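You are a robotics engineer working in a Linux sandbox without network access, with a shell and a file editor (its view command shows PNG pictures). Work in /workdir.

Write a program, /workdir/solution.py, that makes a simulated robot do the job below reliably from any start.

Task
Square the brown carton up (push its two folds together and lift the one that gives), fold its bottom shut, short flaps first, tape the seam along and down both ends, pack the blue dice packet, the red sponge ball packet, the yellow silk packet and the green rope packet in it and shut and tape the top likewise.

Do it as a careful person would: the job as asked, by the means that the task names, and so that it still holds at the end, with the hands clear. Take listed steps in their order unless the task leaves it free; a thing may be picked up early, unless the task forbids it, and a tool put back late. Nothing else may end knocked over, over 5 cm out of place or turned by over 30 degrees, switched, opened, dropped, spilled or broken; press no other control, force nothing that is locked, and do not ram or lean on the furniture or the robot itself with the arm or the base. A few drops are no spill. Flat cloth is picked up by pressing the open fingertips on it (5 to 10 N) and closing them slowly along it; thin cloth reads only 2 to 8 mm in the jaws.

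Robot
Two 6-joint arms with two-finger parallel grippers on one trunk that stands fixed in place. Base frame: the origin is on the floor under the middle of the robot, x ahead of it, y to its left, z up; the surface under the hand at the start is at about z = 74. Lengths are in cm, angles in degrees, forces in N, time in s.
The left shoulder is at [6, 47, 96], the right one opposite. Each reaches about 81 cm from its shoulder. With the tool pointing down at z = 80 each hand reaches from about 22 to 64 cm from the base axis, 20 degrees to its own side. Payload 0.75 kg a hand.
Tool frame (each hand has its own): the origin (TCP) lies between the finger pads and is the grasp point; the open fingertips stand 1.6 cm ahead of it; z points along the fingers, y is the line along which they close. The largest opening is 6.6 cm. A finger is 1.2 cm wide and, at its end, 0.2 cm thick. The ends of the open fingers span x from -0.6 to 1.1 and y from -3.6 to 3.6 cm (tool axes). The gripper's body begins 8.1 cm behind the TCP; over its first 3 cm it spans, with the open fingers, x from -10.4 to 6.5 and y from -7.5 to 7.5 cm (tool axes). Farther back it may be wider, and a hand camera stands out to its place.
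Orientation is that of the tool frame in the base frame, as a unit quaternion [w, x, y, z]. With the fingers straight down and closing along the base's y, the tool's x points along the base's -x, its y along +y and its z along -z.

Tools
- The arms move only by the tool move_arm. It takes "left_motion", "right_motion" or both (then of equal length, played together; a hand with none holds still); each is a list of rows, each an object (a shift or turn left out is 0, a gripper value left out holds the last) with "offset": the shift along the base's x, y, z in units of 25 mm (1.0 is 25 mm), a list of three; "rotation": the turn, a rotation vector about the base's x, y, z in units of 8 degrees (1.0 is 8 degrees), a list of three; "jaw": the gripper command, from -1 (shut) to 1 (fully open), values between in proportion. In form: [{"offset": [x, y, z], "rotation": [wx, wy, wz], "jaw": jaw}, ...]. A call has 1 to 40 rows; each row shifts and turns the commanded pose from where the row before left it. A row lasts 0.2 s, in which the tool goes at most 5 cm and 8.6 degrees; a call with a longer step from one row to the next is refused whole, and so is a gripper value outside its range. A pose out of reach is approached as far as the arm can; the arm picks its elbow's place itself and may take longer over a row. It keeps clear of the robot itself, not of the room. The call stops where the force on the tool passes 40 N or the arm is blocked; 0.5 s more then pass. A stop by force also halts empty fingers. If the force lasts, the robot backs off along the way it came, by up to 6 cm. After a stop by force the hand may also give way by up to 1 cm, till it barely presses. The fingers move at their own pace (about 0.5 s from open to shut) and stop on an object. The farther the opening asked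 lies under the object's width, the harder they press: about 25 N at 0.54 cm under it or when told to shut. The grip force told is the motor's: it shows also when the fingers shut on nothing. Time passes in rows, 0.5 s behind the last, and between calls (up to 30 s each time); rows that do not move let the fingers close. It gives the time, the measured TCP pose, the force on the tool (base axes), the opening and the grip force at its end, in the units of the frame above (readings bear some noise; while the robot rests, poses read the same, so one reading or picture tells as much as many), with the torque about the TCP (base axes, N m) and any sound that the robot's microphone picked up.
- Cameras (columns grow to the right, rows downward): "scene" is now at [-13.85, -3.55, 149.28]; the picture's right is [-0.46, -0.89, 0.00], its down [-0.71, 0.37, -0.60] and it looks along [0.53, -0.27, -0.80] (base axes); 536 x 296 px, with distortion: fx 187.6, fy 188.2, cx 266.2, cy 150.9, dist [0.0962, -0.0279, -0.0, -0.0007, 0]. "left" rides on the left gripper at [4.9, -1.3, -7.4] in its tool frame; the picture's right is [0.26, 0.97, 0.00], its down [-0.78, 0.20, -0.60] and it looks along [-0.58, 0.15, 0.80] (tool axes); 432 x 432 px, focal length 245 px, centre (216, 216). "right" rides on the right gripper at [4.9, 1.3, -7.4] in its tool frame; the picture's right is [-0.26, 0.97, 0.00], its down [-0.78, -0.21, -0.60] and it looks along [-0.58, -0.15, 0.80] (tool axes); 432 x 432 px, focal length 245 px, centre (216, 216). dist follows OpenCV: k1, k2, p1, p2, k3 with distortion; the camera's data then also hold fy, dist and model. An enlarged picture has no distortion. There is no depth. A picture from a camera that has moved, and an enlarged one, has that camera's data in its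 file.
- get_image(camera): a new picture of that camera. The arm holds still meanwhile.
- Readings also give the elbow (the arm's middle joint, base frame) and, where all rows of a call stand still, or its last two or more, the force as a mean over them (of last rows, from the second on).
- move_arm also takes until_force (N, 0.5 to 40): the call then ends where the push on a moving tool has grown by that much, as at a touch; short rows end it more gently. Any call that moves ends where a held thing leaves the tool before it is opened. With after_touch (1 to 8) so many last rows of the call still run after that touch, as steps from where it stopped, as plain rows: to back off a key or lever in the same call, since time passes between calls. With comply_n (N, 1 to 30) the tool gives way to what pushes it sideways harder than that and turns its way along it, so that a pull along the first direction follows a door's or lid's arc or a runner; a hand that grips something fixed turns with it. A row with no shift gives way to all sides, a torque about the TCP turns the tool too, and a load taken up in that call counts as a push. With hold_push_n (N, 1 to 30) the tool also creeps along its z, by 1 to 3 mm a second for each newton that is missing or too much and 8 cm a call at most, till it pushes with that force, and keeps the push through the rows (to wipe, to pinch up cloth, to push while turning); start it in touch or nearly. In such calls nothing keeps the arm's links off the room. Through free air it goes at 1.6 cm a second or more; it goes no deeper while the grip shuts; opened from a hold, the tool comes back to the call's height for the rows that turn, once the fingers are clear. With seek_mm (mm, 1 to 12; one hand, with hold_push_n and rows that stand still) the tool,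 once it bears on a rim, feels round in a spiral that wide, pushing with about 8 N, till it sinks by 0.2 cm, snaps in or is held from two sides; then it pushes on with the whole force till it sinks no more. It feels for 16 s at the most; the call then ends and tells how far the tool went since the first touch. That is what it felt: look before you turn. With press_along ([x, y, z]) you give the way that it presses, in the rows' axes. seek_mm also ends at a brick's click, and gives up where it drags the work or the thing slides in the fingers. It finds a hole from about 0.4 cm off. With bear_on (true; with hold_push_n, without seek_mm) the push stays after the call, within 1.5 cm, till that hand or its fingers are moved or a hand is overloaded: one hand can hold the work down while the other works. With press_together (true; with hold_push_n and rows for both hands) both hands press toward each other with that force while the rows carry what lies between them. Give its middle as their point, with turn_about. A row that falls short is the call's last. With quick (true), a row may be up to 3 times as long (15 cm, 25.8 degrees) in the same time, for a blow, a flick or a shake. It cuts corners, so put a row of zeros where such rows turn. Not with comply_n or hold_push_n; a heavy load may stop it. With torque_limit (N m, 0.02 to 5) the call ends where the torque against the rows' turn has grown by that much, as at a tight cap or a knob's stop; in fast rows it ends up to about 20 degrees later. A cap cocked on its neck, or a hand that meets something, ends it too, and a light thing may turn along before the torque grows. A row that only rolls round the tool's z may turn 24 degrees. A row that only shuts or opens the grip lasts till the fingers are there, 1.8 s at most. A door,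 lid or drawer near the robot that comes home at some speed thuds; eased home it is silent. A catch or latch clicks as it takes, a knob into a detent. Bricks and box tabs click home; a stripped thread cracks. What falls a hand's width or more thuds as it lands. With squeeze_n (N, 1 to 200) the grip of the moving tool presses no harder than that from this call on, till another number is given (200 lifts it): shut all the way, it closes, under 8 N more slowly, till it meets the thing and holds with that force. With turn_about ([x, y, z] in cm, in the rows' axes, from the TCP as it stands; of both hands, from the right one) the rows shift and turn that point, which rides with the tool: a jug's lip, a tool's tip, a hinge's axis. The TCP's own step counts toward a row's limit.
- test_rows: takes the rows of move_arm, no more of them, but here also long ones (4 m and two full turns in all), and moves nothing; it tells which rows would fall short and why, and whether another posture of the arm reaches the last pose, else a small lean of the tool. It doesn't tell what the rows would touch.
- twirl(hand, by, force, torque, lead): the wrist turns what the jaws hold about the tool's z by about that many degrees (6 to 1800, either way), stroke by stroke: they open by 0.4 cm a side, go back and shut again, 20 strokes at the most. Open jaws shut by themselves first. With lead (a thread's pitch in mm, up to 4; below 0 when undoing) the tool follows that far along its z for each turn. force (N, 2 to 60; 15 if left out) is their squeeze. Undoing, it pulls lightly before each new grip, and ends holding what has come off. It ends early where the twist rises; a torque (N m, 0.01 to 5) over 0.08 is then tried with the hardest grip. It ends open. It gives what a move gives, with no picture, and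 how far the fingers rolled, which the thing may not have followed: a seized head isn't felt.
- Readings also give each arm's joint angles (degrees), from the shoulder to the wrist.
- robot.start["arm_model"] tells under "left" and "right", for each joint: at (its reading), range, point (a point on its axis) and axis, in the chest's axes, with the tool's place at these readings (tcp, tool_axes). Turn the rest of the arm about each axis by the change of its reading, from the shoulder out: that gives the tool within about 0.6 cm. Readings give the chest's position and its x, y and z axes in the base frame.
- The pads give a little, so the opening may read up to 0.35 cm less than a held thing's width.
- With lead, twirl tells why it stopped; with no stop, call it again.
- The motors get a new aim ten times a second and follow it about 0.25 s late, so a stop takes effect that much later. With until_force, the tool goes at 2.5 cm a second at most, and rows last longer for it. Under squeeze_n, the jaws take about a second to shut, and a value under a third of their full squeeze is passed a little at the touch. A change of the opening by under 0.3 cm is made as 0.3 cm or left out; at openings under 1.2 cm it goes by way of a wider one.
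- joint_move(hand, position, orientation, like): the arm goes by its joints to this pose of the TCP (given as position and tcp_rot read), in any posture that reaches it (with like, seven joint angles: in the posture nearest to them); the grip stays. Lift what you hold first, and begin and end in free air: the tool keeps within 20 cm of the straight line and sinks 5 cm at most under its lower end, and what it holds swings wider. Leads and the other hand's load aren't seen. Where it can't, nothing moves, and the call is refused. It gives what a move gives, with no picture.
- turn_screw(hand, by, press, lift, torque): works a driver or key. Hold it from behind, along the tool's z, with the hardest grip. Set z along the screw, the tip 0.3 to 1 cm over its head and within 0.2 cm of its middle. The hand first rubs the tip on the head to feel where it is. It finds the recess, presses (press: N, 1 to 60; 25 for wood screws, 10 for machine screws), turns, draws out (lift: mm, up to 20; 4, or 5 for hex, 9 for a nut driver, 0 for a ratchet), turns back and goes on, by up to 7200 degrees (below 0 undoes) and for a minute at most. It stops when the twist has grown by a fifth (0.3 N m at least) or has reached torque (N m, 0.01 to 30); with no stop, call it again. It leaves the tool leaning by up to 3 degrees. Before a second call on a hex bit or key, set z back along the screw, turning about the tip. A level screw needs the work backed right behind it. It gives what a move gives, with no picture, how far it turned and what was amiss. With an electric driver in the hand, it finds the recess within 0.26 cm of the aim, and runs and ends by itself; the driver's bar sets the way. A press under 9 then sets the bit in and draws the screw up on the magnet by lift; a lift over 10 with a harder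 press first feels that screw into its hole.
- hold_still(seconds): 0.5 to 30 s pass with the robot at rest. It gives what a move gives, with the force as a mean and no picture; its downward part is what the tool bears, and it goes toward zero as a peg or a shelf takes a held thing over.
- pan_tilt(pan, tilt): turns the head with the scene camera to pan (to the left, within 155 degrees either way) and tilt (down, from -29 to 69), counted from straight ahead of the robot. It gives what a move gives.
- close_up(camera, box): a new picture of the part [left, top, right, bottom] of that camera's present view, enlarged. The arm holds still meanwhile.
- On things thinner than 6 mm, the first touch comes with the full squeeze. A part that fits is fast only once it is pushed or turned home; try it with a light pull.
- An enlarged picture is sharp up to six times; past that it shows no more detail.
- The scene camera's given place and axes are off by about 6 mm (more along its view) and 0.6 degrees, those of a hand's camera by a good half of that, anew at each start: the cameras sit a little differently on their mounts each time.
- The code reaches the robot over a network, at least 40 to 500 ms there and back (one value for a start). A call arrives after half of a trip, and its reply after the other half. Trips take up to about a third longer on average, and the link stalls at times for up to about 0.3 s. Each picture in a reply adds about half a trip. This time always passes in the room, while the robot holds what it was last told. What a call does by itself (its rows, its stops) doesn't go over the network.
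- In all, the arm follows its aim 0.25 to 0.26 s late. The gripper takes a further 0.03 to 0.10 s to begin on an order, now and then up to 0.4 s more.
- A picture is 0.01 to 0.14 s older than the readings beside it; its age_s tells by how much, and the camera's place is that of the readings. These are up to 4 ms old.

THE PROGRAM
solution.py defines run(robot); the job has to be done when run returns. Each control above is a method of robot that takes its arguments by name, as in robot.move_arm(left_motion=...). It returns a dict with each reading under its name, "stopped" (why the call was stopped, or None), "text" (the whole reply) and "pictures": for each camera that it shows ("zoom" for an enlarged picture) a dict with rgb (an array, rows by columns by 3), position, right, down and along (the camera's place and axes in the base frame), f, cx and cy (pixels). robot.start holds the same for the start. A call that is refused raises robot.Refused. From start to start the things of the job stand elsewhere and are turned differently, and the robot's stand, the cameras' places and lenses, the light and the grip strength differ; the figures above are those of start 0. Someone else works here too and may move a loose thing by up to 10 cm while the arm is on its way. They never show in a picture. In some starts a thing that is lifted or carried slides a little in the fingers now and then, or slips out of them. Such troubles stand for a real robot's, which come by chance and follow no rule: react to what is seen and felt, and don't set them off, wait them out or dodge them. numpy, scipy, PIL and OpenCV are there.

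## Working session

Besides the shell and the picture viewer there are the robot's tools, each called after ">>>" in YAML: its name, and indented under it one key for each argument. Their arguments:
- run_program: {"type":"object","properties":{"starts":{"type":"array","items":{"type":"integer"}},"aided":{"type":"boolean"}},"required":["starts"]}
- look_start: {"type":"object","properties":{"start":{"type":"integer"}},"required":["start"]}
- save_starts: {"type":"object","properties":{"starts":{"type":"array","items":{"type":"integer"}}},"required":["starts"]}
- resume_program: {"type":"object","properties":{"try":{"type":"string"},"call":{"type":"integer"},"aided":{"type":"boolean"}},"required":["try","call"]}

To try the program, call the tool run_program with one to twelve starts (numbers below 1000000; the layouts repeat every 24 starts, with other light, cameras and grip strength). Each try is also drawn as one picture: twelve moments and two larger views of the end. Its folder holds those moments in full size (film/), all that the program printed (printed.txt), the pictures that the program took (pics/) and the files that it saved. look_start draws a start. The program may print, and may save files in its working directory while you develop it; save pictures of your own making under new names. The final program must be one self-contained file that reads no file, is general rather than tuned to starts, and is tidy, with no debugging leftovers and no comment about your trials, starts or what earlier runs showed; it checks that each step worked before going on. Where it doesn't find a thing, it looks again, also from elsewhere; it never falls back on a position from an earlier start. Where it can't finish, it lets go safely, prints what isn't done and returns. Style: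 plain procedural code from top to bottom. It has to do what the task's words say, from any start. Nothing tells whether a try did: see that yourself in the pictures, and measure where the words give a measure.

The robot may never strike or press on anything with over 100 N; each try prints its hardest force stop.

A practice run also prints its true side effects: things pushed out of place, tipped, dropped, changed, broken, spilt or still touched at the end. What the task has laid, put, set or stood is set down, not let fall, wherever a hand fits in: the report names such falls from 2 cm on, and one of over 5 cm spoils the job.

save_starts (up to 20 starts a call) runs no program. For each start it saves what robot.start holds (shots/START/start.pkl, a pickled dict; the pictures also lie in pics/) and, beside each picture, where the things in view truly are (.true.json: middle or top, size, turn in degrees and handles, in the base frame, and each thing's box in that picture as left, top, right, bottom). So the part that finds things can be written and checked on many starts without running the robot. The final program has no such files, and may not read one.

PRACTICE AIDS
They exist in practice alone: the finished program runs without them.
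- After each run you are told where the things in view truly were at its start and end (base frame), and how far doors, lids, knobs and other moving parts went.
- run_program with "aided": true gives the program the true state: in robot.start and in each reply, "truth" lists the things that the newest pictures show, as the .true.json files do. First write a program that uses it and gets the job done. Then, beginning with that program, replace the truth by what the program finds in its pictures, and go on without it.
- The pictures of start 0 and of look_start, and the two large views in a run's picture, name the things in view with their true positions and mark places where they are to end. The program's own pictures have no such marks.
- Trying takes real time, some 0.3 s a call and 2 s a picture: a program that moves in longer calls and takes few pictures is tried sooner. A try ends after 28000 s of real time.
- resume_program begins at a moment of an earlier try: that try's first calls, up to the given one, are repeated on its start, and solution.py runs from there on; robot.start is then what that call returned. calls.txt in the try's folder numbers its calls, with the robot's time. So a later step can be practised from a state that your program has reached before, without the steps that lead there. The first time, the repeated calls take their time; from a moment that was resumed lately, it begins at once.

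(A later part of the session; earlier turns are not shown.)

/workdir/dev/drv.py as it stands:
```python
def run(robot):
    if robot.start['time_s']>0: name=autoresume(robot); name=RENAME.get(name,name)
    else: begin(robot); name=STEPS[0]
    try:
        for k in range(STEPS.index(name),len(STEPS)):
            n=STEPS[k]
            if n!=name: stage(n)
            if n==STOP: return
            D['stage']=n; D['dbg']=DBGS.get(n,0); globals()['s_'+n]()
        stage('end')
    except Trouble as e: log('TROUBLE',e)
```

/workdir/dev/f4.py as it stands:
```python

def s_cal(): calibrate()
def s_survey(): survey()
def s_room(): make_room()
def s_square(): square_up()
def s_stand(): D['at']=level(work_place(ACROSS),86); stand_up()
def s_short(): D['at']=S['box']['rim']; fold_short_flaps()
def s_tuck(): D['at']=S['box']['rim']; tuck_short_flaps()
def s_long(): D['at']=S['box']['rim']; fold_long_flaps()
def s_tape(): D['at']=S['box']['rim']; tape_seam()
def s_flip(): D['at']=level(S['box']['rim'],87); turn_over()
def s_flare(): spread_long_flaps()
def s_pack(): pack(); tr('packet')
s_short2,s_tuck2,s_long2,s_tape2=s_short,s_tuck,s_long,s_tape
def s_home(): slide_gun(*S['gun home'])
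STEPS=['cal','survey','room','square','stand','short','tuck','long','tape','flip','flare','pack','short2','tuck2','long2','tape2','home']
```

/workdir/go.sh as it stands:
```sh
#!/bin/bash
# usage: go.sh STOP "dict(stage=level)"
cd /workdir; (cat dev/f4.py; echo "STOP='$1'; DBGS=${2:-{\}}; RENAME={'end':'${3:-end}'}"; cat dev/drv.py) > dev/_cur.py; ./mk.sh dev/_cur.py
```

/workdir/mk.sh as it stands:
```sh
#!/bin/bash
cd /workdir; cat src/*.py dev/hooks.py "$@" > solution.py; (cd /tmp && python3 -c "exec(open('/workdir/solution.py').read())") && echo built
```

>>> resume_program:
  try: "155_start53"
  call: 102
  aided: true

```text
start 53: the program ran to its end; ended at 250 s after 43 calls; force stops 0; side effects: none; picture: runs/159_start53/film.png
truly, at the start (base frame, cm): brown carton middle [47.1, -9.4, 74.2], turned -96.0 degrees; blue dice packet middle [40.4, 16.0, 76.0], turned -93.0 degrees; brown carton inside top [42.6, -9.0, 81.8], turned -96.0 degrees; red sponge ball packet middle [47.4, 20.9, 76.5], turned -98.0 degrees; yellow silk packet middle [53.5, 15.3, 75.8], turned -94.0 degrees; green rope packet middle [60.0, 18.6, 76.3], turned -99.0 degrees; stock tray middle [50.1, 17.6, 74.6], turned -96.0 degrees; brown carton front bottom flap middle [38.2, -8.5, 74.2], turned to 0.0 degrees (shut 90.0, open 0.0); brown carton left bottom flap middle [39.0, -5.1, 74.8], turned to 0.0 degrees (shut 90.0, open 0.0); brown carton back bottom flap middle [36.8, -23.5, 75.1], turned to 0.0 degrees (shut 90.0, open 0.0); brown carton left wall middle [47.4, -5.9, 74.8], turned to 2.0 degrees (shut 90.0, open 0.0); brown carton back wall middle [45.6, -24.3, 75.1], turned to 178.0 degrees (shut 90.0, open 0.0); brown carton left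 top flap middle [55.9, -6.7, 74.8], turned to 0.0 degrees (shut 90.0, open 0.0); brown carton front top flap middle [55.9, -10.3, 74.2], turned to 0.0 degrees (shut 90.0, open 0.0)
truly, at the end (base frame, cm): brown carton middle [44.4, -9.1, 74.2], turned -93.0 degrees; blue dice packet middle [40.4, 16.0, 76.0], turned -93.0 degrees; red sponge ball packet middle [47.4, 20.9, 76.5], turned -98.0 degrees; yellow silk packet middle [53.5, 15.3, 75.8], turned -94.0 degrees; green rope packet middle [60.0, 18.6, 76.3], turned -99.0 degrees; red tape gun middle [46.1, -46.4, 76.9], turned 25.0 degrees; brown carton right bottom flap middle [35.2, -20.6, 81.8], turned to -0.0 degrees (shut 90.0, open 0.0); brown carton right wall middle [43.6, -21.1, 81.8], turned to 82.8 degrees (shut 90.0, open 0.0); brown carton back bottom flap middle [35.4, -10.4, 89.4], turned to 0.0 degrees (shut 90.0, open 0.0); brown carton right top flap middle [52.1, -21.6, 81.8], turned to -0.0 degrees (shut 90.0, open 0.0); brown carton back wall middle [44.3, -10.9, 89.4], turned to 97.2 degrees (shut 90.0, open 0.0)
truly, parts that move: brown carton front bottom flap turns from 90 (shut) to 0 (open) degrees: 0 at the start, 0 to 0.2 on the way, 0.2 at the end; brown carton left bottom flap turns from 90 (shut) to 0 (open) degrees: 0 at the start, 0 to 0 on the way, 0 at the end; brown carton back bottom flap turns from 90 (shut) to 0 (open) degrees: 0 at the start, 0 to 0 on the way, 0 at the end; brown carton left wall turns from 90 (shut) to 0 (open) degrees: 2 at the start, 2 to 135 on the way, 82.8 at the end; brown carton back wall turns from 90 (shut) to 0 (open) degrees: 178 at the start, 45 to 178 on the way, 97.2 at the end; brown carton left top flap turns from 90 (shut) to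 0 (open) degrees: 0 at the start, 0 to 0 on the way, 0 at the end; brown carton front top flap turns from 90 (shut) to 0 (open) degrees: 0 at the start, 0 to 0.1 on the way, 0.1 at the end; brown carton right bottom flap turns from 90 (shut) to 0 (open) degrees: 0 at the start, 0 to 0 on the way, -0 at the end
```

```bash
cd /workdir && cut -c1-200 runs/159_start53/log.txt | grep -v "^\S* *A " | head -20; ./go.sh end
```

```text
[109] touch left True tip z 73.75
[111] touch right True tip z 73.97
[123] pressed [36.9, 2.8] t=190.7 | l p[45.5  2.3 75.2] e[1.9 1.7 0.5] a1.0 F[6.3 3.6 7.4] g0.0 | r p[ 41.5 -37.   75.9] e[ 0.4 -2.8  0. ] a2.4 F[-10.  -15.9   6.7] g1.77
[128] squeezed [0.1, 4.2] t=196.1 | l p[45.7  2.5 75.2] e[3.5 3.  0.5] a3.1 F[9.  6.2 6.7] g0.0 | r p[ 41.8 -36.6  77.3] e[ 0.6 -4.3 -1. ] a4.1 F[ -1.6 -20.4  -5.6] g1.68
[130] 40 [0.1, 2.2] t=200.5 | l p[46.6  3.6 75.2] e[1.6 1.9 0.5] a1.2 F[-12.4  17.4   9.5] g0.0 | r p[ 43.1 -34.6  83.5] e[ 0.4 -2.3 -0.9] a2.6 F[ 0.  -8.4 -6.7] g1.85
[137] 135 [15.9] t=211.6 | l p[45.8 -0.1 86.2] e[ 0.4  0.8 -2.3] a2.5 F[  4.3  -1.2 -10.4] g0.0 | r p[ 44.3 -18.6  90.1] e[ 0.3 -0.7  0. ] a1.3 F[-11.8  -9.8   2.3] g1.93
[140] back  t=241.8 | l p[45.8  3.3 77.1] e[0.  0.2 0.5] a0.3 F[-8.9  7.8  5.6] g0.0 | r p[ 43.4 -27.   90.9] e[ 0.2  0.  -0.8] a1.6 F[11.1  6.2 -4. ] g1.95
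[145] push_folds 25 [44.4 -9.  74. ]
built
```

>>> run_program:
  starts: [73,74,80,84,87,88,90,91,92,93,94,95]
  aided: true

```text
start 73: the program ran to its end; ended at 2011 s after 1138 calls; force stops 0; side effects: none; picture: runs/160_start73/film.png
truly, at the start (base frame, cm): brown carton middle [43.5, -13.8, 74.2], turned -91.0 degrees; blue dice packet middle [52.5, 6.3, 76.0], turned 4.0 degrees; brown carton inside top [39.0, -13.7, 81.8], turned -91.0 degrees; red sponge ball packet middle [46.9, 12.8, 76.5], turned -1.0 degrees; yellow silk packet middle [51.9, 19.4, 75.8], turned 3.0 degrees; green rope packet middle [47.8, 25.6, 76.3], turned -2.0 degrees; brown carton back bottom flap middle [34.4, -28.6, 75.1], turned to 0.0 degrees (shut 90.0, open 0.0); brown carton back wall middle [43.3, -28.8, 75.1], turned to 178.0 degrees (shut 90.0, open 0.0); brown carton front bottom flap middle [34.6, -13.6, 74.2], turned to 0.0 degrees (shut 90.0, open 0.0); brown carton left bottom flap middle [35.1, -10.1, 74.8], turned to 0.0 degrees (shut 90.0, open 0.0); stock tray middle [49.9, 15.8, 74.6], turned 1.0 degrees; brown carton left wall middle [43.6, -10.3, 74.8], turned to 2.0 degrees (shut 90.0, open 0.0); brown carton back top flap middle [52.2, -28.9, 75.1], turned to 0.0 degrees (shut 90.0, open 0.0); brown carton front top flap middle [52.4, -13.9, 74.2], turned to 0.0 degrees (shut 90.0, open 0.0); brown carton left top flap middle [52.1, -10.4, 74.8], turned to 0.0 degrees (shut 90.0, open 0.0); red tape gun middle [54.1, -47.1, 76.9], turned 3.0 degrees
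truly, at the end (base frame, cm): brown carton middle [39.8, -23.8, 79.2], turned 168.0 degrees; blue dice packet middle [46.3, -20.9, 76.1], turned -12.0 degrees; brown carton front top flap middle [40.6, -20.0, 84.3], turned to 90.2 degrees (shut 90.0, open 0.0); red tape gun middle [54.4, -47.4, 76.9], turned 2.0 degrees; brown carton right top flap middle [34.1, -14.6, 83.9], turned to 90.0 degrees (shut 90.0, open 0.0); brown carton right wall middle [30.3, -13.8, 79.2], turned to 88.4 degrees (shut 90.0, open 0.0); brown carton back top flap middle [41.9, -12.4, 84.3], turned to 90.3 degrees (shut 90.0, open 0.0); red t-shirt middle [64.4, 42.6, 79.0], its own corners (two of the hem, then the upper outer ends) [[60.1, 32.8, 74.6], [61.9, 36.0, 74.5], [68.4, 33.0, 77.4], [66.9, 33.0, 74.8]], the middle of its top edge [66.6, 48.4, 82.3], 12% lying open
truly, parts that move: brown carton back bottom flap turns from 90 (shut) to 0 (open) degrees: 0 at the start, -1.7 to 90.7 on the way, 90 at the end; brown carton back wall turns from 90 (shut) to 0 (open) degrees: 178 at the start, 45 to 178 on the way, 91.6 at the end; brown carton front bottom flap turns from 90 (shut) to 0 (open) degrees: 0 at the start, -3.7 to 90.7 on the way, 90 at the end; brown carton left bottom flap turns from 90 (shut) to 0 (open) degrees: 0 at the start, 0 to 171.4 on the way, 89.7 at the end; brown carton left wall turns from 90 (shut) to 0 (open) degrees: 2 at the start, 2 to 135 on the way, 88.4 at the end; brown carton back top flap turns from 90 (shut) to 0 (open) degrees: 0 at the start, -59.3 to 90.3 on the way, 90.3 at the end; brown carton front top flap turns from 90 (shut) to 0 (open) degrees: 0 at the start, -60.6 to 90.4 on the way, 90.2 at the end; brown carton left top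 flap turns from 90 (shut) to 0 (open) degrees: 0 at the start, -0.1 to 146.5 on the way, 90 at the end

start 74: the program ran to its end; ended at 2180 s after 1167 calls; force stops 0; side effects: none; picture: runs/160_start74/film.png
truly, at the start (base frame, cm): brown carton middle [48.9, -1.5, 74.2], turned -88.0 degrees; blue dice packet middle [40.9, 21.2, 76.0], turned -82.0 degrees; brown carton inside top [44.5, -1.7, 81.8], turned -88.0 degrees; red sponge ball packet middle [46.9, 27.3, 76.5], turned -87.0 degrees; yellow silk packet middle [53.9, 22.9, 75.8], turned -83.0 degrees; green rope packet middle [59.7, 27.4, 76.3], turned -88.0 degrees; brown carton front bottom flap middle [40.1, -1.9, 74.2], turned to 0.0 degrees (shut 90.0, open 0.0); brown carton left bottom flap middle [40.3, 1.7, 74.8], turned to 0.0 degrees (shut 90.0, open 0.0); stock tray middle [50.1, 24.5, 74.6], turned -85.0 degrees; brown carton back bottom flap middle [40.7, -16.8, 75.1], turned to 0.0 degrees (shut 90.0, open 0.0); brown carton left wall middle [48.8, 2.0, 74.8], turned to 2.0 degrees (shut 90.0, open 0.0); brown carton back wall middle [49.6, -16.5, 75.1], turned to 178.0 degrees (shut 90.0, open 0.0); brown carton left top flap middle [57.3, 2.4, 74.8], turned to 0.0 degrees (shut 90.0, open 0.0); brown carton front top flap middle [57.8, -1.1, 74.2], turned to 0.0 degrees (shut 90.0, open 0.0); brown carton back top flap middle [58.5, -16.1, 75.1], turned to 0.0 degrees (shut 90.0, open 0.0)
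truly, at the end (base frame, cm): brown carton middle [36.6, -23.4, 79.2], turned 169.0 degrees; green rope packet middle [32.3, -18.7, 76.4], turned 169.0 degrees; brown carton front top flap middle [37.3, -19.7, 84.3], turned to 89.9 degrees (shut 90.0, open 0.0); red tape gun middle [54.2, -37.2, 76.9], turned 6.0 degrees; brown carton right top flap middle [31.0, -14.7, 83.9], turned to 90.0 degrees (shut 90.0, open 0.0); brown carton left top flap middle [45.6, -17.1, 83.9], turned to 90.0 degrees (shut 90.0, open 0.0)
truly, parts that move: brown carton front bottom flap turns from 90 (shut) to 0 (open) degrees: 0 at the start, -3 to 90.4 on the way, 90 at the end; brown carton left bottom flap turns from 90 (shut) to 0 (open) degrees: 0 at the start, 0 to 167.4 on the way, 89.7 at the end; brown carton back bottom flap turns from 90 (shut) to 0 (open) degrees: 0 at the start, -5 to 90.4 on the way, 90 at the end; brown carton left wall turns from 90 (shut) to 0 (open) degrees: 2 at the start, 2 to 135 on the way, 92.3 at the end; brown carton back wall turns from 90 (shut) to 0 (open) degrees: 178 at the start, 45 to 178 on the way, 87.7 at the end; brown carton left top flap turns from 90 (shut) to 0 (open) degrees: 0 at the start, 0 to 146.5 on the way, 90 at the end; brown carton front top flap turns from 90 (shut) to 0 (open) degrees: 0 at the start, -59.8 to 90.3 on the way, 89.9 at the end; brown carton back top flap turns from 90 (shut) to 0 (open) degrees: 0 at the start, -52.6 to 90.3 on the way, 90.3 at the end

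start 80: the program ran to its end; ended at 2114 s after 1156 calls; force stops 0; side effects: none; picture: runs/160_start80/film.png
truly, at the start (base frame, cm): brown carton middle [38.7, -12.8, 74.2], turned -72.0 degrees; blue dice packet middle [30.6, 15.1, 76.0], turned -94.0 degrees; brown carton inside top [34.4, -14.2, 81.8], turned -72.0 degrees; red sponge ball packet middle [37.7, 19.8, 76.5], turned -99.0 degrees; yellow silk packet middle [43.7, 14.0, 75.8], turned -95.0 degrees; green rope packet middle [50.3, 17.2, 76.3], turned -100.0 degrees; brown carton back wall middle [43.3, -27.1, 75.1], turned to 178.0 degrees (shut 90.0, open 0.0); brown carton back bottom flap middle [34.8, -29.8, 75.1], turned to 0.0 degrees (shut 90.0, open 0.0); brown carton front bottom flap middle [30.2, -15.5, 74.2], turned to 0.0 degrees (shut 90.0, open 0.0); brown carton left bottom flap middle [29.5, -12.1, 74.8], turned to 0.0 degrees (shut 90.0, open 0.0); brown carton left wall middle [37.6, -9.5, 74.8], turned to 2.0 degrees (shut 90.0, open 0.0); stock tray middle [40.3, 16.4, 74.6], turned -97.0 degrees; brown carton back top flap middle [51.7, -24.3, 75.1], turned to 0.0 degrees (shut 90.0, open 0.0); brown carton front top flap middle [47.1, -10.1, 74.2], turned to 0.0 degrees (shut 90.0, open 0.0); brown carton left top flap middle [45.7, -6.9, 74.8], turned to 0.0 degrees (shut 90.0, open 0.0); red tape gun middle [48.2, -49.5, 76.9], turned 11.0 degrees
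truly, at the end (base frame, cm): brown carton middle [37.7, -23.0, 79.2], turned 166.0 degrees; brown carton inside top [39.5, -15.6, 74.8], turned 166.0 degrees; green rope packet middle [33.9, -17.7, 76.4], turned 168.0 degrees; red tape gun middle [48.4, -49.7, 76.9], turned 10.0 degrees; brown carton front top flap middle [38.6, -19.3, 84.3], turned to 90.1 degrees (shut 90.0, open 0.0); red t-shirt middle [59.4, 42.6, 79.0], its own corners (two of the hem, then the upper outer ends) [[55.1, 32.8, 74.6], [56.9, 36.0, 74.5], [63.4, 33.0, 77.4], [61.9, 33.0, 74.8]], the middle of its top edge [61.6, 48.4, 82.3], 12% lying open; brown carton right top flap middle [32.3, -13.7, 83.9], turned to 90.0 degrees (shut 90.0, open 0.0); brown carton left top flap middle [46.6, -17.3, 83.9], turned to 90.0 degrees (shut 90.0, open 0.0); washing basket middle [60.0, 43.0, 78.2], turned 180.0 degrees; brown carton front bottom flap middle [38.6, -19.3, 74.2], turned to 90.0 degrees (shut 90.0, open 0.0); brown carton right wall middle [28.6, -12.9, 79.2], turned to 89.1 degrees (shut 90.0, open 0.0)
truly, parts that move: brown carton back wall turns from 90 (shut) to 0 (open) degrees: 178 at the start, 45 to 178 on the way, 90.9 at the end; brown carton back bottom flap turns from 90 (shut) to 0 (open) degrees: 0 at the start, -5.6 to 91.3 on the way, 90 at the end; brown carton front bottom flap turns from 90 (shut) to 0 (open) degrees: 0 at the start, -2 to 91.3 on the way, 90 at the end; brown carton left bottom flap turns from 90 (shut) to 0 (open) degrees: 0 at the start, 0 to 172 on the way, 89.7 at the end; brown carton left wall turns from 90 (shut) to 0 (open) degrees: 2 at the start, 2 to 135 on the way, 89.1 at the end; brown carton back top flap turns from 90 (shut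) to 0 (open) degrees: 0 at the start, -56.1 to 90.3 on the way, 90.3 at the end; brown carton front top flap turns from 90 (shut) to 0 (open) degrees: 0 at the start, -60.2 to 90.5 on the way, 90.1 at the end; brown carton left top flap turns from 90 (shut) to 0 (open) degrees: 0 at the start, 0 to 146.5 on the way, 90 at the end

start 84: the program ran to its end; ended at 2256 s after 1243 calls; force stops 0; side effects: none; picture: runs/160_start84/film.png
truly, at the start (base frame, cm): blue dice packet middle [40.1, 4.6, 76.0], turned -84.0 degrees; brown carton inside top [47.3, -20.3, 81.8], turned -102.0 degrees; red sponge ball packet middle [46.3, 10.4, 76.5], turned -89.0 degrees; yellow silk packet middle [53.2, 5.8, 75.8], turned -85.0 degrees; green rope packet middle [59.2, 10.1, 76.3], turned -90.0 degrees; brown carton back bottom flap middle [40.0, -34.0, 75.1], turned to 0.0 degrees (shut 90.0, open 0.0); brown carton back wall middle [48.6, -35.9, 75.1], turned to 178.0 degrees (shut 90.0, open 0.0); brown carton front bottom flap middle [43.0, -19.4, 74.2], turned to 0.0 degrees (shut 90.0, open 0.0); brown carton back top flap middle [57.3, -37.7, 75.1], turned to 0.0 degrees (shut 90.0, open 0.0); brown carton left bottom flap middle [44.1, -16.0, 74.8], turned to 0.0 degrees (shut 90.0, open 0.0); brown carton left wall middle [52.4, -17.7, 74.8], turned to 2.0 degrees (shut 90.0, open 0.0); brown carton front top flap middle [60.4, -23.0, 74.2], turned to 0.0 degrees (shut 90.0, open 0.0); brown carton left top flap middle [60.7, -19.5, 74.8], turned to 0.0 degrees (shut 90.0, open 0.0); red tape gun middle [54.6, -57.8, 76.9], turned -2.0 degrees
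truly, at the end (base frame, cm): brown carton middle [38.5, -24.0, 79.2], turned 175.0 degrees; brown carton inside top [39.2, -16.3, 74.8], turned 175.0 degrees; green rope packet middle [33.7, -19.4, 76.4], turned 172.0 degrees; brown carton front top flap middle [38.9, -20.2, 84.3], turned to 89.9 degrees (shut 90.0, open 0.0); brown carton right top flap middle [32.1, -15.8, 83.9], turned to 90.0 degrees (shut 90.0, open 0.0); red tape gun middle [54.6, -57.8, 76.9], turned 1.0 degrees; brown carton right wall middle [28.3, -15.3, 79.2], turned to 91.9 degrees (shut 90.0, open 0.0); brown carton front bottom flap middle [38.9, -20.2, 74.2], turned to 90.0 degrees (shut 90.0, open 0.0); brown carton back top flap middle [40.1, -12.5, 84.3], turned to 90.3 degrees (shut 90.0, open 0.0)
truly, parts that move: brown carton back bottom flap turns from 90 (shut) to 0 (open) degrees: 0 at the start, -5.8 to 90.5 on the way, 90 at the end; brown carton back wall turns from 90 (shut) to 0 (open) degrees: 178 at the start, 45 to 178 on the way, 88.1 at the end; brown carton front bottom flap turns from 90 (shut) to 0 (open) degrees: 0 at the start, -2 to 90.5 on the way, 90 at the end; brown carton back top flap turns from 90 (shut) to 0 (open) degrees: 0 at the start, -56.1 to 90.3 on the way, 90.3 at the end; brown carton left bottom flap turns from 90 (shut) to 0 (open) degrees: 0 at the start, 0 to 170.2 on the way, 89.7 at the end; brown carton left wall turns from 90 (shut) to 0 (open) degrees: 2 at the start, 2 to 135 on the way, 91.9 at the end; brown carton front top flap turns from 90 (shut) to 0 (open) degrees: 0 at the start, -56 to 90.4 on the way, 89.9 at the end; brown carton left top flap turns from 90 (shut) to 0 (open) degrees: 0 at the start, 0 to 146.6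 on the way, 90 at the end

start 87: the program ran to its end; ended at 2171 s after 1160 calls; force stops 1, the hardest at 44 N; side effects: none; picture: runs/160_start87/film.png
truly, at the start (base frame, cm): blue dice packet middle [34.6, 15.5, 76.0], turned -94.0 degrees; brown carton inside top [40.4, -18.8, 81.8], turned 16.0 degrees; red sponge ball packet middle [41.8, 20.2, 76.5], turned -99.0 degrees; yellow silk packet middle [47.7, 14.4, 75.8], turned -95.0 degrees; green rope packet middle [54.3, 17.6, 76.3], turned -100.0 degrees; brown carton left bottom flap middle [38.0, -23.6, 74.8], turned to 0.0 degrees (shut 90.0, open 0.0); brown carton front bottom flap middle [41.5, -23.0, 74.2], turned to 0.0 degrees (shut 90.0, open 0.0); brown carton left wall middle [35.8, -15.4, 74.8], turned to 2.0 degrees (shut 90.0, open 0.0); brown carton back bottom flap middle [56.0, -19.0, 75.1], turned to 0.0 degrees (shut 90.0, open 0.0); brown carton back wall middle [53.6, -10.5, 75.1], turned to 178.0 degrees (shut 90.0, open 0.0); stock tray middle [44.4, 16.8, 74.6], turned -97.0 degrees; brown carton left top flap middle [33.5, -7.2, 74.8], turned to 0.0 degrees (shut 90.0, open 0.0); red tape gun middle [48.3, -48.2, 76.9], turned 16.0 degrees; brown carton front top flap middle [36.8, -5.9, 74.2], turned to 0.0 degrees (shut 90.0, open 0.0); brown carton back top flap middle [51.2, -1.9, 75.1], turned to 0.0 degrees (shut 90.0, open 0.0); carton leaflet middle [79.8, -7.4, 87.3], turned -92.0 degrees
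truly, at the end (base frame, cm): brown carton middle [37.9, -23.7, 79.2], turned 167.0 degrees; brown carton inside top [39.7, -16.3, 74.8], turned 167.0 degrees; green rope packet middle [33.8, -18.4, 76.4], turned 168.0 degrees; red tape gun middle [48.4, -47.9, 76.9], turned 16.0 degrees; brown carton front top flap middle [38.8, -20.0, 84.3], turned to 90.2 degrees (shut 90.0, open 0.0); brown carton right top flap middle [32.4, -14.5, 83.9], turned to 90.0 degrees (shut 90.0, open 0.0); brown carton left top flap middle [46.7, -18.0, 83.9], turned to 90.0 degrees (shut 90.0, open 0.0); brown carton right wall middle [28.7, -13.7, 79.2], turned to 89.1 degrees (shut 90.0, open 0.0); brown carton back top flap middle [40.3, -12.4, 84.3], turned to 90.3 degrees (shut 90.0, open 0.0)
truly, parts that move: brown carton left bottom flap turns from 90 (shut) to 0 (open) degrees: 0 at the start, 0 to 168 on the way, 89.7 at the end; brown carton front bottom flap turns from 90 (shut) to 0 (open) degrees: 0 at the start, -2 to 91.2 on the way, 90 at the end; brown carton left wall turns from 90 (shut) to 0 (open) degrees: 2 at the start, 2 to 135 on the way, 89.1 at the end; brown carton back bottom flap turns from 90 (shut) to 0 (open) degrees: 0 at the start, -8.5 to 91.1 on the way, 90 at the end; brown carton back wall turns from 90 (shut) to 0 (open) degrees: 178 at the start, 45 to 178 on the way, 90.9 at the end; brown carton left top flap turns from 90 (shut) to 0 (open) degrees: 0 at the start, 0 to 146.5 on the way, 90 at the end; brown carton front top flap turns from 90 (shut) to 0 (open) degrees: 0 at the start, -59.1 to 90.4 on the way, 90.2 at the end; brown carton back top flap turns from 90 (shut) to 0 (open) degrees: 0 at the start, -53.7 to 90.3 on the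 way, 90.3 at the end

start 88: the program ran to its end; ended at 2014 s after 1132 calls; force stops 0; side effects: none; picture: runs/160_start88/film.png
truly, at the start (base frame, cm): brown carton middle [45.5, -17.3, 74.2], turned -57.0 degrees; blue dice packet middle [35.0, 7.6, 76.0], turned -84.0 degrees; brown carton inside top [41.8, -19.7, 81.8], turned -57.0 degrees; red sponge ball packet middle [41.2, 13.4, 76.5], turned -89.0 degrees; yellow silk packet middle [48.0, 8.7, 75.8], turned -85.0 degrees; green rope packet middle [54.0, 13.0, 76.3], turned -90.0 degrees; brown carton front bottom flap middle [38.1, -22.1, 74.2], turned to 0.0 degrees (shut 90.0, open 0.0); brown carton left bottom flap middle [36.5, -18.9, 74.8], turned to 0.0 degrees (shut 90.0, open 0.0); brown carton back bottom flap middle [46.3, -34.7, 75.1], turned to 0.0 degrees (shut 90.0, open 0.0); brown carton left wall middle [43.6, -14.3, 74.8], turned to 2.0 degrees (shut 90.0, open 0.0); brown carton back wall middle [53.7, -29.8, 75.1], turned to 178.0 degrees (shut 90.0, open 0.0); brown carton left top flap middle [50.7, -9.7, 74.8], turned to 0.0 degrees (shut 90.0, open 0.0); brown carton front top flap middle [53.0, -12.4, 74.2], turned to 0.0 degrees (shut 90.0, open 0.0); stock tray middle [44.3, 10.5, 74.6], turned -87.0 degrees; brown carton back top flap middle [61.2, -25.0, 75.1], turned to 0.0 degrees (shut 90.0, open 0.0); red tape gun middle [51.9, -51.3, 76.9], turned 10.0 degrees
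truly, at the end (base frame, cm): brown carton middle [38.7, -22.9, 79.2], turned 167.0 degrees; green rope packet middle [33.9, -17.3, 76.4], turned 170.0 degrees; red tape gun middle [52.2, -51.3, 76.9], turned 13.0 degrees; brown carton front top flap middle [39.6, -19.1, 84.3], turned to 89.9 degrees (shut 90.0, open 0.0); brown carton right top flap middle [33.2, -13.7, 83.9], turned to 90.0 degrees (shut 90.0, open 0.0); brown carton left top flap middle [47.5, -17.0, 83.9], turned to 90.0 degrees (shut 90.0, open 0.0)
truly, parts that move: brown carton front bottom flap turns from 90 (shut) to 0 (open) degrees: 0 at the start, -2.5 to 90.9 on the way, 90 at the end; brown carton left bottom flap turns from 90 (shut) to 0 (open) degrees: 0 at the start, 0 to 167.8 on the way, 89.7 at the end; brown carton back bottom flap turns from 90 (shut) to 0 (open) degrees: 0 at the start, -3 to 90.8 on the way, 90 at the end; brown carton left wall turns from 90 (shut) to 0 (open) degrees: 2 at the start, 2 to 135 on the way, 89.2 at the end; brown carton back wall turns from 90 (shut) to 0 (open) degrees: 178 at the start, 45 to 178 on the way, 90.8 at the end; brown carton left top flap turns from 90 (shut) to 0 (open) degrees: 0 at the start, -0.1 to 146.5 on the way, 90 at the end; brown carton front top flap turns from 90 (shut) to 0 (open) degrees: 0 at the start, -59.2 to 90.4 on the way, 89.9 at the end; brown carton back top flap turns from 90 (shut) to 0 (open) degrees: 0 at the start, -54.6 to 90.3 on the way, 90.3 at the end

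start 90: the program ran to its end; ended at 2064 s after 1194 calls; force stops 1, the hardest at 43 N; side effects: none; picture: runs/160_start90/film.png
truly, at the start (base frame, cm): brown carton middle [44.0, -9.2, 74.2], turned -97.0 degrees; blue dice packet middle [58.9, 25.4, 76.0], turned 105.0 degrees; brown carton inside top [39.6, -8.6, 81.8], turned -97.0 degrees; red sponge ball packet middle [53.7, 18.7, 76.5], turned 100.0 degrees; yellow silk packet middle [46.2, 22.1, 75.8], turned 104.0 degrees; green rope packet middle [41.0, 16.9, 76.3], turned 99.0 degrees; brown carton left bottom flap middle [36.0, -4.7, 74.8], turned to 0.0 degrees (shut 90.0, open 0.0); brown carton front bottom flap middle [35.2, -8.1, 74.2], turned to 0.0 degrees (shut 90.0, open 0.0); brown carton back bottom flap middle [33.4, -23.0, 75.1], turned to 0.0 degrees (shut 90.0, open 0.0); stock tray middle [50.1, 20.9, 74.6], turned 102.0 degrees; brown carton left wall middle [44.4, -5.7, 74.8], turned to 2.0 degrees (shut 90.0, open 0.0); brown carton back wall middle [42.2, -24.1, 75.1], turned to 178.0 degrees (shut 90.0, open 0.0); brown carton left top flap middle [52.9, -6.7, 74.8], turned to 0.0 degrees (shut 90.0, open 0.0); brown carton front top flap middle [52.8, -10.2, 74.2], turned to 0.0 degrees (shut 90.0, open 0.0); brown carton back top flap middle [51.1, -25.1, 75.1], turned to 0.0 degrees (shut 90.0, open 0.0)
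truly, at the end (base frame, cm): brown carton middle [39.9, -23.2, 79.2], turned 172.0 degrees; blue dice packet middle [46.4, -19.8, 76.1], turned 172.0 degrees; red tape gun middle [48.5, -44.6, 76.9], turned 0.0 degrees; brown carton front top flap middle [40.5, -19.4, 84.3], turned to 89.9 degrees (shut 90.0, open 0.0); brown carton right top flap middle [34.0, -14.7, 83.9], turned to 90.0 degrees (shut 90.0, open 0.0); red t-shirt middle [64.4, 47.6, 79.0], its own corners (two of the hem, then the upper outer ends) [[60.1, 37.8, 74.6], [61.9, 41.0, 74.5], [68.4, 38.0, 77.4], [66.9, 38.0, 74.8]], the middle of its top edge [66.6, 53.4, 82.3], 12% lying open
truly, parts that move: brown carton left bottom flap turns from 90 (shut) to 0 (open) degrees: 0 at the start, 0 to 169.2 on the way, 89.7 at the end; brown carton front bottom flap turns from 90 (shut) to 0 (open) degrees: 0 at the start, -2.1 to 90.4 on the way, 90 at the end; brown carton back bottom flap turns from 90 (shut) to 0 (open) degrees: 0 at the start, -5.9 to 90.5 on the way, 90 at the end; brown carton left wall turns from 90 (shut) to 0 (open) degrees: 2 at the start, 2 to 135 on the way, 92.1 at the end; brown carton back wall turns from 90 (shut) to 0 (open) degrees: 178 at the start, 45 to 178 on the way, 87.9 at the end; brown carton left top flap turns from 90 (shut) to 0 (open) degrees: 0 at the start, -0.1 to 146.6 on the way, 90 at the end; brown carton front top flap turns from 90 (shut) to 0 (open) degrees: 0 at the start, -54.3 to 90.4 on the way, 89.9 at the end; brown carton back top flap turns from 90 (shut) to 0 (open) degrees: 0 at the start, -54.1 to 90.4 on the way, 90.3 at the end

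start 91: the program ran to its end; ended at 2124 s after 1236 calls; force stops 0; side effects: none; picture: runs/160_start91/film.png
truly, at the start (base frame, cm): blue dice packet middle [39.4, 4.4, 76.0], turned 0.0 degrees; brown carton inside top [40.4, -22.9, 81.8], turned -111.0 degrees; red sponge ball packet middle [34.2, 11.1, 76.5], turned -5.0 degrees; yellow silk packet middle [39.5, 17.5, 75.8], turned -1.0 degrees; green rope packet middle [35.8, 23.8, 76.3], turned -6.0 degrees; brown carton back wall middle [39.1, -38.5, 75.1], turned to 178.0 degrees (shut 90.0, open 0.0); brown carton back bottom flap middle [30.9, -35.3, 75.1], turned to 0.0 degrees (shut 90.0, open 0.0); brown carton front bottom flap middle [36.3, -21.3, 74.2], turned to 0.0 degrees (shut 90.0, open 0.0); brown carton left wall middle [45.8, -21.2, 74.8], turned to 2.0 degrees (shut 90.0, open 0.0); brown carton left bottom flap middle [37.9, -18.2, 74.8], turned to 0.0 degrees (shut 90.0, open 0.0); brown carton back top flap middle [47.4, -41.7, 75.1], turned to 0.0 degrees (shut 90.0, open 0.0); brown carton front top flap middle [52.8, -27.7, 74.2], turned to 0.0 degrees (shut 90.0, open 0.0); brown carton left top flap middle [53.8, -24.3, 74.8], turned to 0.0 degrees (shut 90.0, open 0.0); stock tray middle [37.3, 14.0, 74.6], turned -3.0 degrees; red tape gun middle [51.3, -58.0, 76.9], turned 11.0 degrees
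truly, at the end (base frame, cm): brown carton middle [38.5, -23.4, 79.2], turned 167.0 degrees; blue dice packet middle [45.1, -20.4, 76.1], turned -12.0 degrees; brown carton front top flap middle [39.3, -19.6, 84.3], turned to 89.9 degrees (shut 90.0, open 0.0); red tape gun middle [51.3, -58.1, 76.9], turned 10.0 degrees; brown carton right top flap middle [32.9, -14.2, 83.9], turned to 90.0 degrees (shut 90.0, open 0.0); brown carton right wall middle [29.1, -13.4, 79.2], turned to 89.1 degrees (shut 90.0, open 0.0)
truly, parts that move: brown carton back wall turns from 90 (shut) to 0 (open) degrees: 178 at the start, 45 to 178 on the way, 90.9 at the end; brown carton back bottom flap turns from 90 (shut) to 0 (open) degrees: 0 at the start, -3 to 91.5 on the way, 90 at the end; brown carton front bottom flap turns from 90 (shut) to 0 (open) degrees: 0 at the start, -2.2 to 91.5 on the way, 90 at the end; brown carton left wall turns from 90 (shut) to 0 (open) degrees: 2 at the start, 2 to 135 on the way, 89.1 at the end; brown carton left bottom flap turns from 90 (shut) to 0 (open) degrees: 0 at the start, 0 to 172 on the way, 89.7 at the end; brown carton back top flap turns from 90 (shut) to 0 (open) degrees: 0 at the start, -59.1 to 90.5 on the way, 90.3 at the end; brown carton front top flap turns from 90 (shut) to 0 (open) degrees: 0 at the start, -59.6 to 90.5 on the way, 89.9 at the end; brown carton left top flap turns from 90 (shut) to 0 (open) degrees: 0 at the start, 0 to 146.6 on the way, 90 at the end

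start 92: the program ran to its end; ended at 2625 s after 1076 calls; force stops 2, the hardest at 40 N; side effects: none; picture: runs/160_start92/film.png
truly, at the start (base frame, cm): brown carton middle [39.4, -11.6, 74.2], turned -90.0 degrees; blue dice packet middle [30.2, 11.3, 76.0], turned -87.0 degrees; brown carton inside top [35.0, -11.6, 81.8], turned -90.0 degrees; red sponge ball packet middle [36.7, 16.8, 76.5], turned -92.0 degrees; yellow silk packet middle [43.3, 11.9, 75.8], turned -88.0 degrees; green rope packet middle [49.5, 15.9, 76.3], turned -93.0 degrees; stock tray middle [39.7, 13.8, 74.6], turned -90.0 degrees; brown carton left bottom flap middle [30.9, -8.1, 74.8], turned to 0.0 degrees (shut 90.0, open 0.0); brown carton front bottom flap middle [30.5, -11.7, 74.2], turned to 0.0 degrees (shut 90.0, open 0.0); brown carton left wall middle [39.4, -8.1, 74.8], turned to 2.0 degrees (shut 90.0, open 0.0); brown carton back bottom flap middle [30.6, -26.7, 75.1], turned to 0.0 degrees (shut 90.0, open 0.0); brown carton back wall middle [39.5, -26.6, 75.1], turned to 178.0 degrees (shut 90.0, open 0.0); brown carton left top flap middle [47.9, -8.0, 74.8], turned to 0.0 degrees (shut 90.0, open 0.0); brown carton front top flap middle [48.3, -11.6, 74.2], turned to 0.0 degrees (shut 90.0, open 0.0); brown carton back top flap middle [48.4, -26.5, 75.1], turned to 0.0 degrees (shut 90.0, open 0.0)
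truly, at the end (base frame, cm): brown carton middle [40.5, -12.2, 85.4], turned -106.0 degrees; blue dice packet middle [30.2, 11.4, 76.0], turned -87.0 degrees; brown carton inside top [42.1, -3.5, 85.9], turned -106.0 degrees; red sponge ball packet middle [36.7, 16.9, 76.5], turned -92.0 degrees; yellow silk packet middle [44.3, 12.8, 75.8], turned -79.0 degrees; green rope packet middle [49.5, 15.9, 76.3], turned -93.0 degrees; red tape gun middle [44.2, -49.0, 76.9], turned 9.0 degrees; red t-shirt middle [59.4, 42.7, 79.0], its own corners (two of the hem, then the upper outer ends) [[55.1, 32.8, 74.6], [56.9, 36.0, 74.5], [63.4, 33.0, 77.4], [61.9, 33.0, 74.8]], the middle of its top edge [61.6, 48.5, 82.3], 12% lying open; brown carton front top flap middle [47.2, -18.0, 85.2], turned to 0.1 degrees (shut 90.0, open 0.0); washing basket middle [60.0, 43.0, 78.2], turned -180.0 degrees
truly, parts that move: brown carton left bottom flap turns from 90 (shut) to 0 (open) degrees: 0 at the start, 0 to 76.5 on the way, 38.7 at the end; brown carton front bottom flap turns from 90 (shut) to 0 (open) degrees: 0 at the start, -2 to 0.2 on the way, -0.7 at the end; brown carton left wall turns from 90 (shut) to 0 (open) degrees: 2 at the start, 2 to 135 on the way, 91.3 at the end; brown carton back bottom flap turns from 90 (shut) to 0 (open) degrees: 0 at the start, -12.1 to 0.6 on the way, 0.6 at the end; brown carton back wall turns from 90 (shut) to 0 (open) degrees: 178 at the start, 45 to 178 on the way, 88.7 at the end; brown carton left top flap turns from 90 (shut) to 0 (open) degrees: 0 at the start, 0 to 4.9 on the way, 1.3 at the end; brown carton front top flap turns from 90 (shut) to 0 (open) degrees: 0 at the start, -0.7 to 2 on the way, 0.1 at the end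; brown carton back top flap turns from 90 (shut) to 0 (open) degrees: 0 at the start, -0.6 to 2.2 on the way, 1.1 at the end

start 93: the program ran to its end; ended at 1057 s after 553 calls; force stops 1, the hardest at 40 N; side effects: post carton left is still touched; picture: runs/160_start93/film.png
truly, at the start (base frame, cm): blue dice packet middle [34.2, 18.6, 76.0], turned -86.0 degrees; brown carton inside top [33.0, -4.3, 81.8], turned -88.0 degrees; red sponge ball packet middle [40.6, 24.2, 76.5], turned -91.0 degrees; yellow silk packet middle [47.3, 19.4, 75.8], turned -87.0 degrees; green rope packet middle [53.5, 23.5, 76.3], turned -92.0 degrees; stock tray middle [43.7, 21.3, 74.6], turned -89.0 degrees; brown carton left wall middle [37.3, -0.7, 74.8], turned to 2.0 degrees (shut 90.0, open 0.0); brown carton left bottom flap middle [28.8, -1.0, 74.8], turned to 0.0 degrees (shut 90.0, open 0.0); brown carton front bottom flap middle [28.5, -4.5, 74.2], turned to 0.0 degrees (shut 90.0, open 0.0); brown carton back wall middle [38.0, -19.2, 75.1], turned to 178.0 degrees (shut 90.0, open 0.0); brown carton back bottom flap middle [29.1, -19.5, 75.1], turned to 0.0 degrees (shut 90.0, open 0.0); brown carton left top flap middle [45.8, -0.4, 74.8], turned to 0.0 degrees (shut 90.0, open 0.0); brown carton front top flap middle [46.3, -3.9, 74.2], turned to 0.0 degrees (shut 90.0, open 0.0); brown carton back top flap middle [46.8, -18.8, 75.1], turned to 0.0 degrees (shut 90.0, open 0.0); red t-shirt middle [59.4, 52.6, 79.0], its own corners (two of the hem, then the upper outer ends) [[55.1, 42.8, 74.6], [56.9, 46.0, 74.5], [63.4, 43.0, 77.4], [61.9, 43.0, 74.8]], the middle of its top edge [61.6, 58.4, 82.3], 12% lying open; washing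 basket middle [60.0, 53.0, 78.2], turned 180.0 degrees
truly, at the end (base frame, cm): brown carton middle [28.2, -20.4, 86.6], turned -16.0 degrees; blue dice packet middle [34.2, 18.6, 76.0], turned -86.0 degrees; brown carton inside top [30.3, -13.0, 91.1], turned -16.0 degrees; red sponge ball packet middle [40.6, 24.2, 76.5], turned -91.0 degrees; yellow silk packet middle [47.3, 19.4, 75.8], turned -87.0 degrees; green rope packet middle [53.5, 23.5, 76.3], turned -92.0 degrees; brown carton front bottom flap middle [28.9, -17.9, 94.5], turned to 42.5 degrees (shut 90.0, open 0.0); red tape gun middle [44.3, -41.3, 76.9], turned 33.0 degrees; brown carton right bottom flap middle [37.6, -15.0, 91.0], turned to 95.2 degrees (shut 90.0, open 0.0); brown carton front top flap middle [28.3, -20.3, 77.8], turned to 1.5 degrees (shut 90.0, open 0.0); red t-shirt middle [59.4, 52.6, 79.0], its own corners (two of the hem, then the upper outer ends) [[55.1, 42.8, 74.6], [56.9, 46.0, 74.5], [63.4, 43.0, 77.4], [61.9, 43.0, 74.8]], the middle of its top edge [61.6, 58.4, 82.3], 12% lying open; brown carton right wall middle [41.3, -16.1, 86.6], turned to 88.5 degrees (shut 90.0, open 0.0); brown carton left bottom flap middle [23.4, -11.2, 91.1], turned to 93.2 degrees (shut 90.0, open 0.0); brown carton back bottom flap middle [31.9, -8.7, 94.0], turned to 53.7 degrees (shut 90.0, open 0.0); washing basket middle [60.0, 53.0, 78.2], turned 180.0 degrees; stock tray middle [43.7, 21.3, 74.6], turned -89.0 degrees
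truly, parts that move: brown carton left wall turns from 90 (shut) to 0 (open) degrees: 2 at the start, 2 to 135 on the way, 88.5 at the end; brown carton left bottom flap turns from 90 (shut) to 0 (open) degrees: 0 at the start, 0 to 172 on the way, 93.2 at the end; brown carton front bottom flap turns from 90 (shut) to 0 (open) degrees: 0 at the start, -2 to 90.5 on the way, 42.5 at the end; brown carton back wall turns from 90 (shut) to 0 (open) degrees: 178 at the start, 45 to 178 on the way, 91.5 at the end; brown carton back bottom flap turns from 90 (shut) to 0 (open) degrees: 0 at the start, -12.3 to 91 on the way, 53.7 at the end; brown carton left top flap turns from 90 (shut) to 0 (open) degrees: 0 at the start, 0 to 0 on the way, 0 at the end; brown carton front top flap turns from 90 (shut) to 0 (open) degrees: 0 at the start, 0 to 5.7 on the way, 1.5 at the end; brown carton back top flap turns from 90 (shut) to 0 (open) degrees: 0 at the start, -2.5 to 2.5 on the way, 0.7 at the end

start 94: the program ran to its end; ended at 2483 s after 1180 calls; force stops 0; side effects: none; picture: runs/160_start94/film.png
truly, at the start (base frame, cm): brown carton middle [38.0, -12.0, 74.2], turned -90.0 degrees; blue dice packet middle [29.5, 15.0, 76.0], turned -87.0 degrees; brown carton inside top [33.5, -12.0, 81.8], turned -90.0 degrees; red sponge ball packet middle [36.0, 20.5, 76.5], turned -92.0 degrees; yellow silk packet middle [42.6, 15.5, 75.8], turned -88.0 degrees; green rope packet middle [48.8, 19.5, 76.3], turned -93.0 degrees; stock tray middle [39.0, 17.5, 74.6], turned -90.0 degrees; brown carton left bottom flap middle [29.5, -8.5, 74.8], turned to 0.0 degrees (shut 90.0, open 0.0); brown carton front bottom flap middle [29.1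, -12.0, 74.2], turned to 0.0 degrees (shut 90.0, open 0.0); brown carton left wall middle [38.0, -8.5, 74.8], turned to 2.0 degrees (shut 90.0, open 0.0); brown carton back bottom flap middle [29.1, -27.0, 75.1], turned to 0.0 degrees (shut 90.0, open 0.0); brown carton back wall middle [38.0, -27.0, 75.1], turned to 178.0 degrees (shut 90.0, open 0.0); brown carton left top flap middle [46.5, -8.5, 74.8], turned to 0.0 degrees (shut 90.0, open 0.0); brown carton front top flap middle [46.9, -12.0, 74.2], turned to 0.0 degrees (shut 90.0, open 0.0); brown carton back top flap middle [46.9, -27.0, 75.1], turned to 0.0 degrees (shut 90.0, open 0.0); red tape gun middle [46.0, -48.0, 76.9], turned 10.0 degrees
truly, at the end (base frame, cm): brown carton middle [41.0, -23.4, 79.2], turned 169.0 degrees; brown carton inside top [42.5, -15.8, 74.8], turned 169.0 degrees; green rope packet middle [36.5, -18.5, 76.4], turned 169.0 degrees; red tape gun middle [45.8, -47.8, 76.9], turned 13.0 degrees; brown carton front top flap middle [41.8, -19.6, 84.3], turned to 89.8 degrees (shut 90.0, open 0.0); red t-shirt middle [59.4, 42.6, 79.0], its own corners (two of the hem, then the upper outer ends) [[55.1, 32.8, 74.6], [56.9, 36.0, 74.5], [63.4, 33.0, 77.4], [61.9, 33.0, 74.8]], the middle of its top edge [61.6, 48.4, 82.3], 12% lying open; brown carton right top flap middle [35.2, -14.4, 83.9], turned to 90.0 degrees (shut 90.0, open 0.0); washing basket middle [60.0, 43.0, 78.2], turned 180.0 degrees
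truly, parts that move: brown carton left bottom flap turns from 90 (shut) to 0 (open) degrees: 0 at the start, 0 to 169.4 on the way, 89.7 at the end; brown carton front bottom flap turns from 90 (shut) to 0 (open) degrees: 0 at the start, -2.1 to 90.7 on the way, 90 at the end; brown carton left wall turns from 90 (shut) to 0 (open) degrees: 2 at the start, 2 to 135 on the way, 89.3 at the end; brown carton back bottom flap turns from 90 (shut) to 0 (open) degrees: 0 at the start, -6.3 to 90.8 on the way, 90 at the end; brown carton back wall turns from 90 (shut) to 0 (open) degrees: 178 at the start, 45 to 178 on the way, 90.7 at the end; brown carton left top flap turns from 90 (shut) to 0 (open) degrees: 0 at the start, -0.1 to 146.5 on the way, 90.1 at the end; brown carton front top flap turns from 90 (shut) to 0 (open) degrees: 0 at the start, -60.5 to 90.3 on the way, 89.8 at the end; brown carton back top flap turns from 90 (shut) to 0 (open) degrees: 0 at the start, -52.1 to 90.3 on the way, 90.3 at the end

start 95: the program ran to its end; ended at 2399 s after 1272 calls; force stops 0; side effects: none; picture: runs/160_start95/film.png
truly, at the start (base frame, cm): brown carton middle [41.7, -7.6, 74.2], turned -88.0 degrees; blue dice packet middle [35.8, 16.3, 76.0], turned -88.0 degrees; brown carton inside top [37.2, -7.8, 81.8], turned -88.0 degrees; red sponge ball packet middle [42.4, 21.7, 76.5], turned -93.0 degrees; yellow silk packet middle [48.9, 16.6, 75.8], turned -89.0 degrees; green rope packet middle [55.2, 20.5, 76.3], turned -94.0 degrees; brown carton left bottom flap middle [33.1, -4.5, 74.8], turned to 0.0 degrees (shut 90.0, open 0.0); brown carton front bottom flap middle [32.8, -8.0, 74.2], turned to 0.0 degrees (shut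 90.0, open 0.0); brown carton left wall middle [41.6, -4.1, 74.8], turned to 2.0 degrees (shut 90.0, open 0.0); brown carton back bottom flap middle [33.4, -23.0, 75.1], turned to 0.0 degrees (shut 90.0, open 0.0); stock tray middle [45.4, 18.6, 74.6], turned -91.0 degrees; brown carton back wall middle [42.3, -22.6, 75.1], turned to 178.0 degrees (shut 90.0, open 0.0); brown carton left top flap middle [50.0, -3.8, 74.8], turned to 0.0 degrees (shut 90.0, open 0.0); brown carton front top flap middle [50.6, -7.3, 74.2], turned to 0.0 degrees (shut 90.0, open 0.0); brown carton back top flap middle [51.2, -22.2, 75.1], turned to 0.0 degrees (shut 90.0, open 0.0); red tape gun middle [49.0, -40.8, 76.9], turned 22.0 degrees
truly, at the end (base frame, cm): brown carton middle [38.3, -23.5, 79.2], turned 166.0 degrees; brown carton inside top [40.1, -16.1, 74.8], turned 166.0 degrees; green rope packet middle [34.1, -18.0, 76.4], turned 166.0 degrees; red tape gun middle [49.4, -41.4, 76.9], turned 17.0 degrees; brown carton front top flap middle [39.2, -19.8, 84.3], turned to 90.3 degrees (shut 90.0, open 0.0); brown carton right top flap middle [32.9, -14.3, 83.9], turned to 90.0 degrees (shut 90.0, open 0.0); brown carton left top flap middle [47.2, -17.9, 83.9], turned to 90.0 degrees (shut 90.0, open 0.0); red t-shirt middle [64.4, 47.6, 79.0], its own corners (two of the hem, then the upper outer ends) [[60.1, 37.8, 74.6], [61.9, 41.0, 74.5], [68.4, 38.0, 77.4], [66.9, 38.0, 74.8]], the middle of its top edge [66.6, 53.4, 82.3], 12% lying open
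truly, parts that move: brown carton left bottom flap turns from 90 (shut) to 0 (open) degrees: 0 at the start, 0 to 170.8 on the way, 89.7 at the end; brown carton front bottom flap turns from 90 (shut) to 0 (open) degrees: 0 at the start, -3 to 90.9 on the way, 90 at the end; brown carton left wall turns from 90 (shut) to 0 (open) degrees: 2 at the start, 2 to 135 on the way, 89.4 at the end; brown carton back bottom flap turns from 90 (shut) to 0 (open) degrees: 0 at the start, -5.4 to 90.9 on the way, 90 at the end; brown carton back wall turns from 90 (shut) to 0 (open) degrees: 178 at the start, 45 to 178 on the way, 90.6 at the end; brown carton left top flap turns from 90 (shut) to 0 (open) degrees: 0 at the start, -0.1 to 146.6 on the way, 90 at the end; brown carton front top flap turns from 90 (shut) to 0 (open) degrees: 0 at the start, -58.6 to 90.5 on the way, 90.3 at the end; brown carton back top flap turns from 90 (shut) to 0 (open) degrees: 0 at the start, -56 to 90.4 on the way, 90.3 at the end
```

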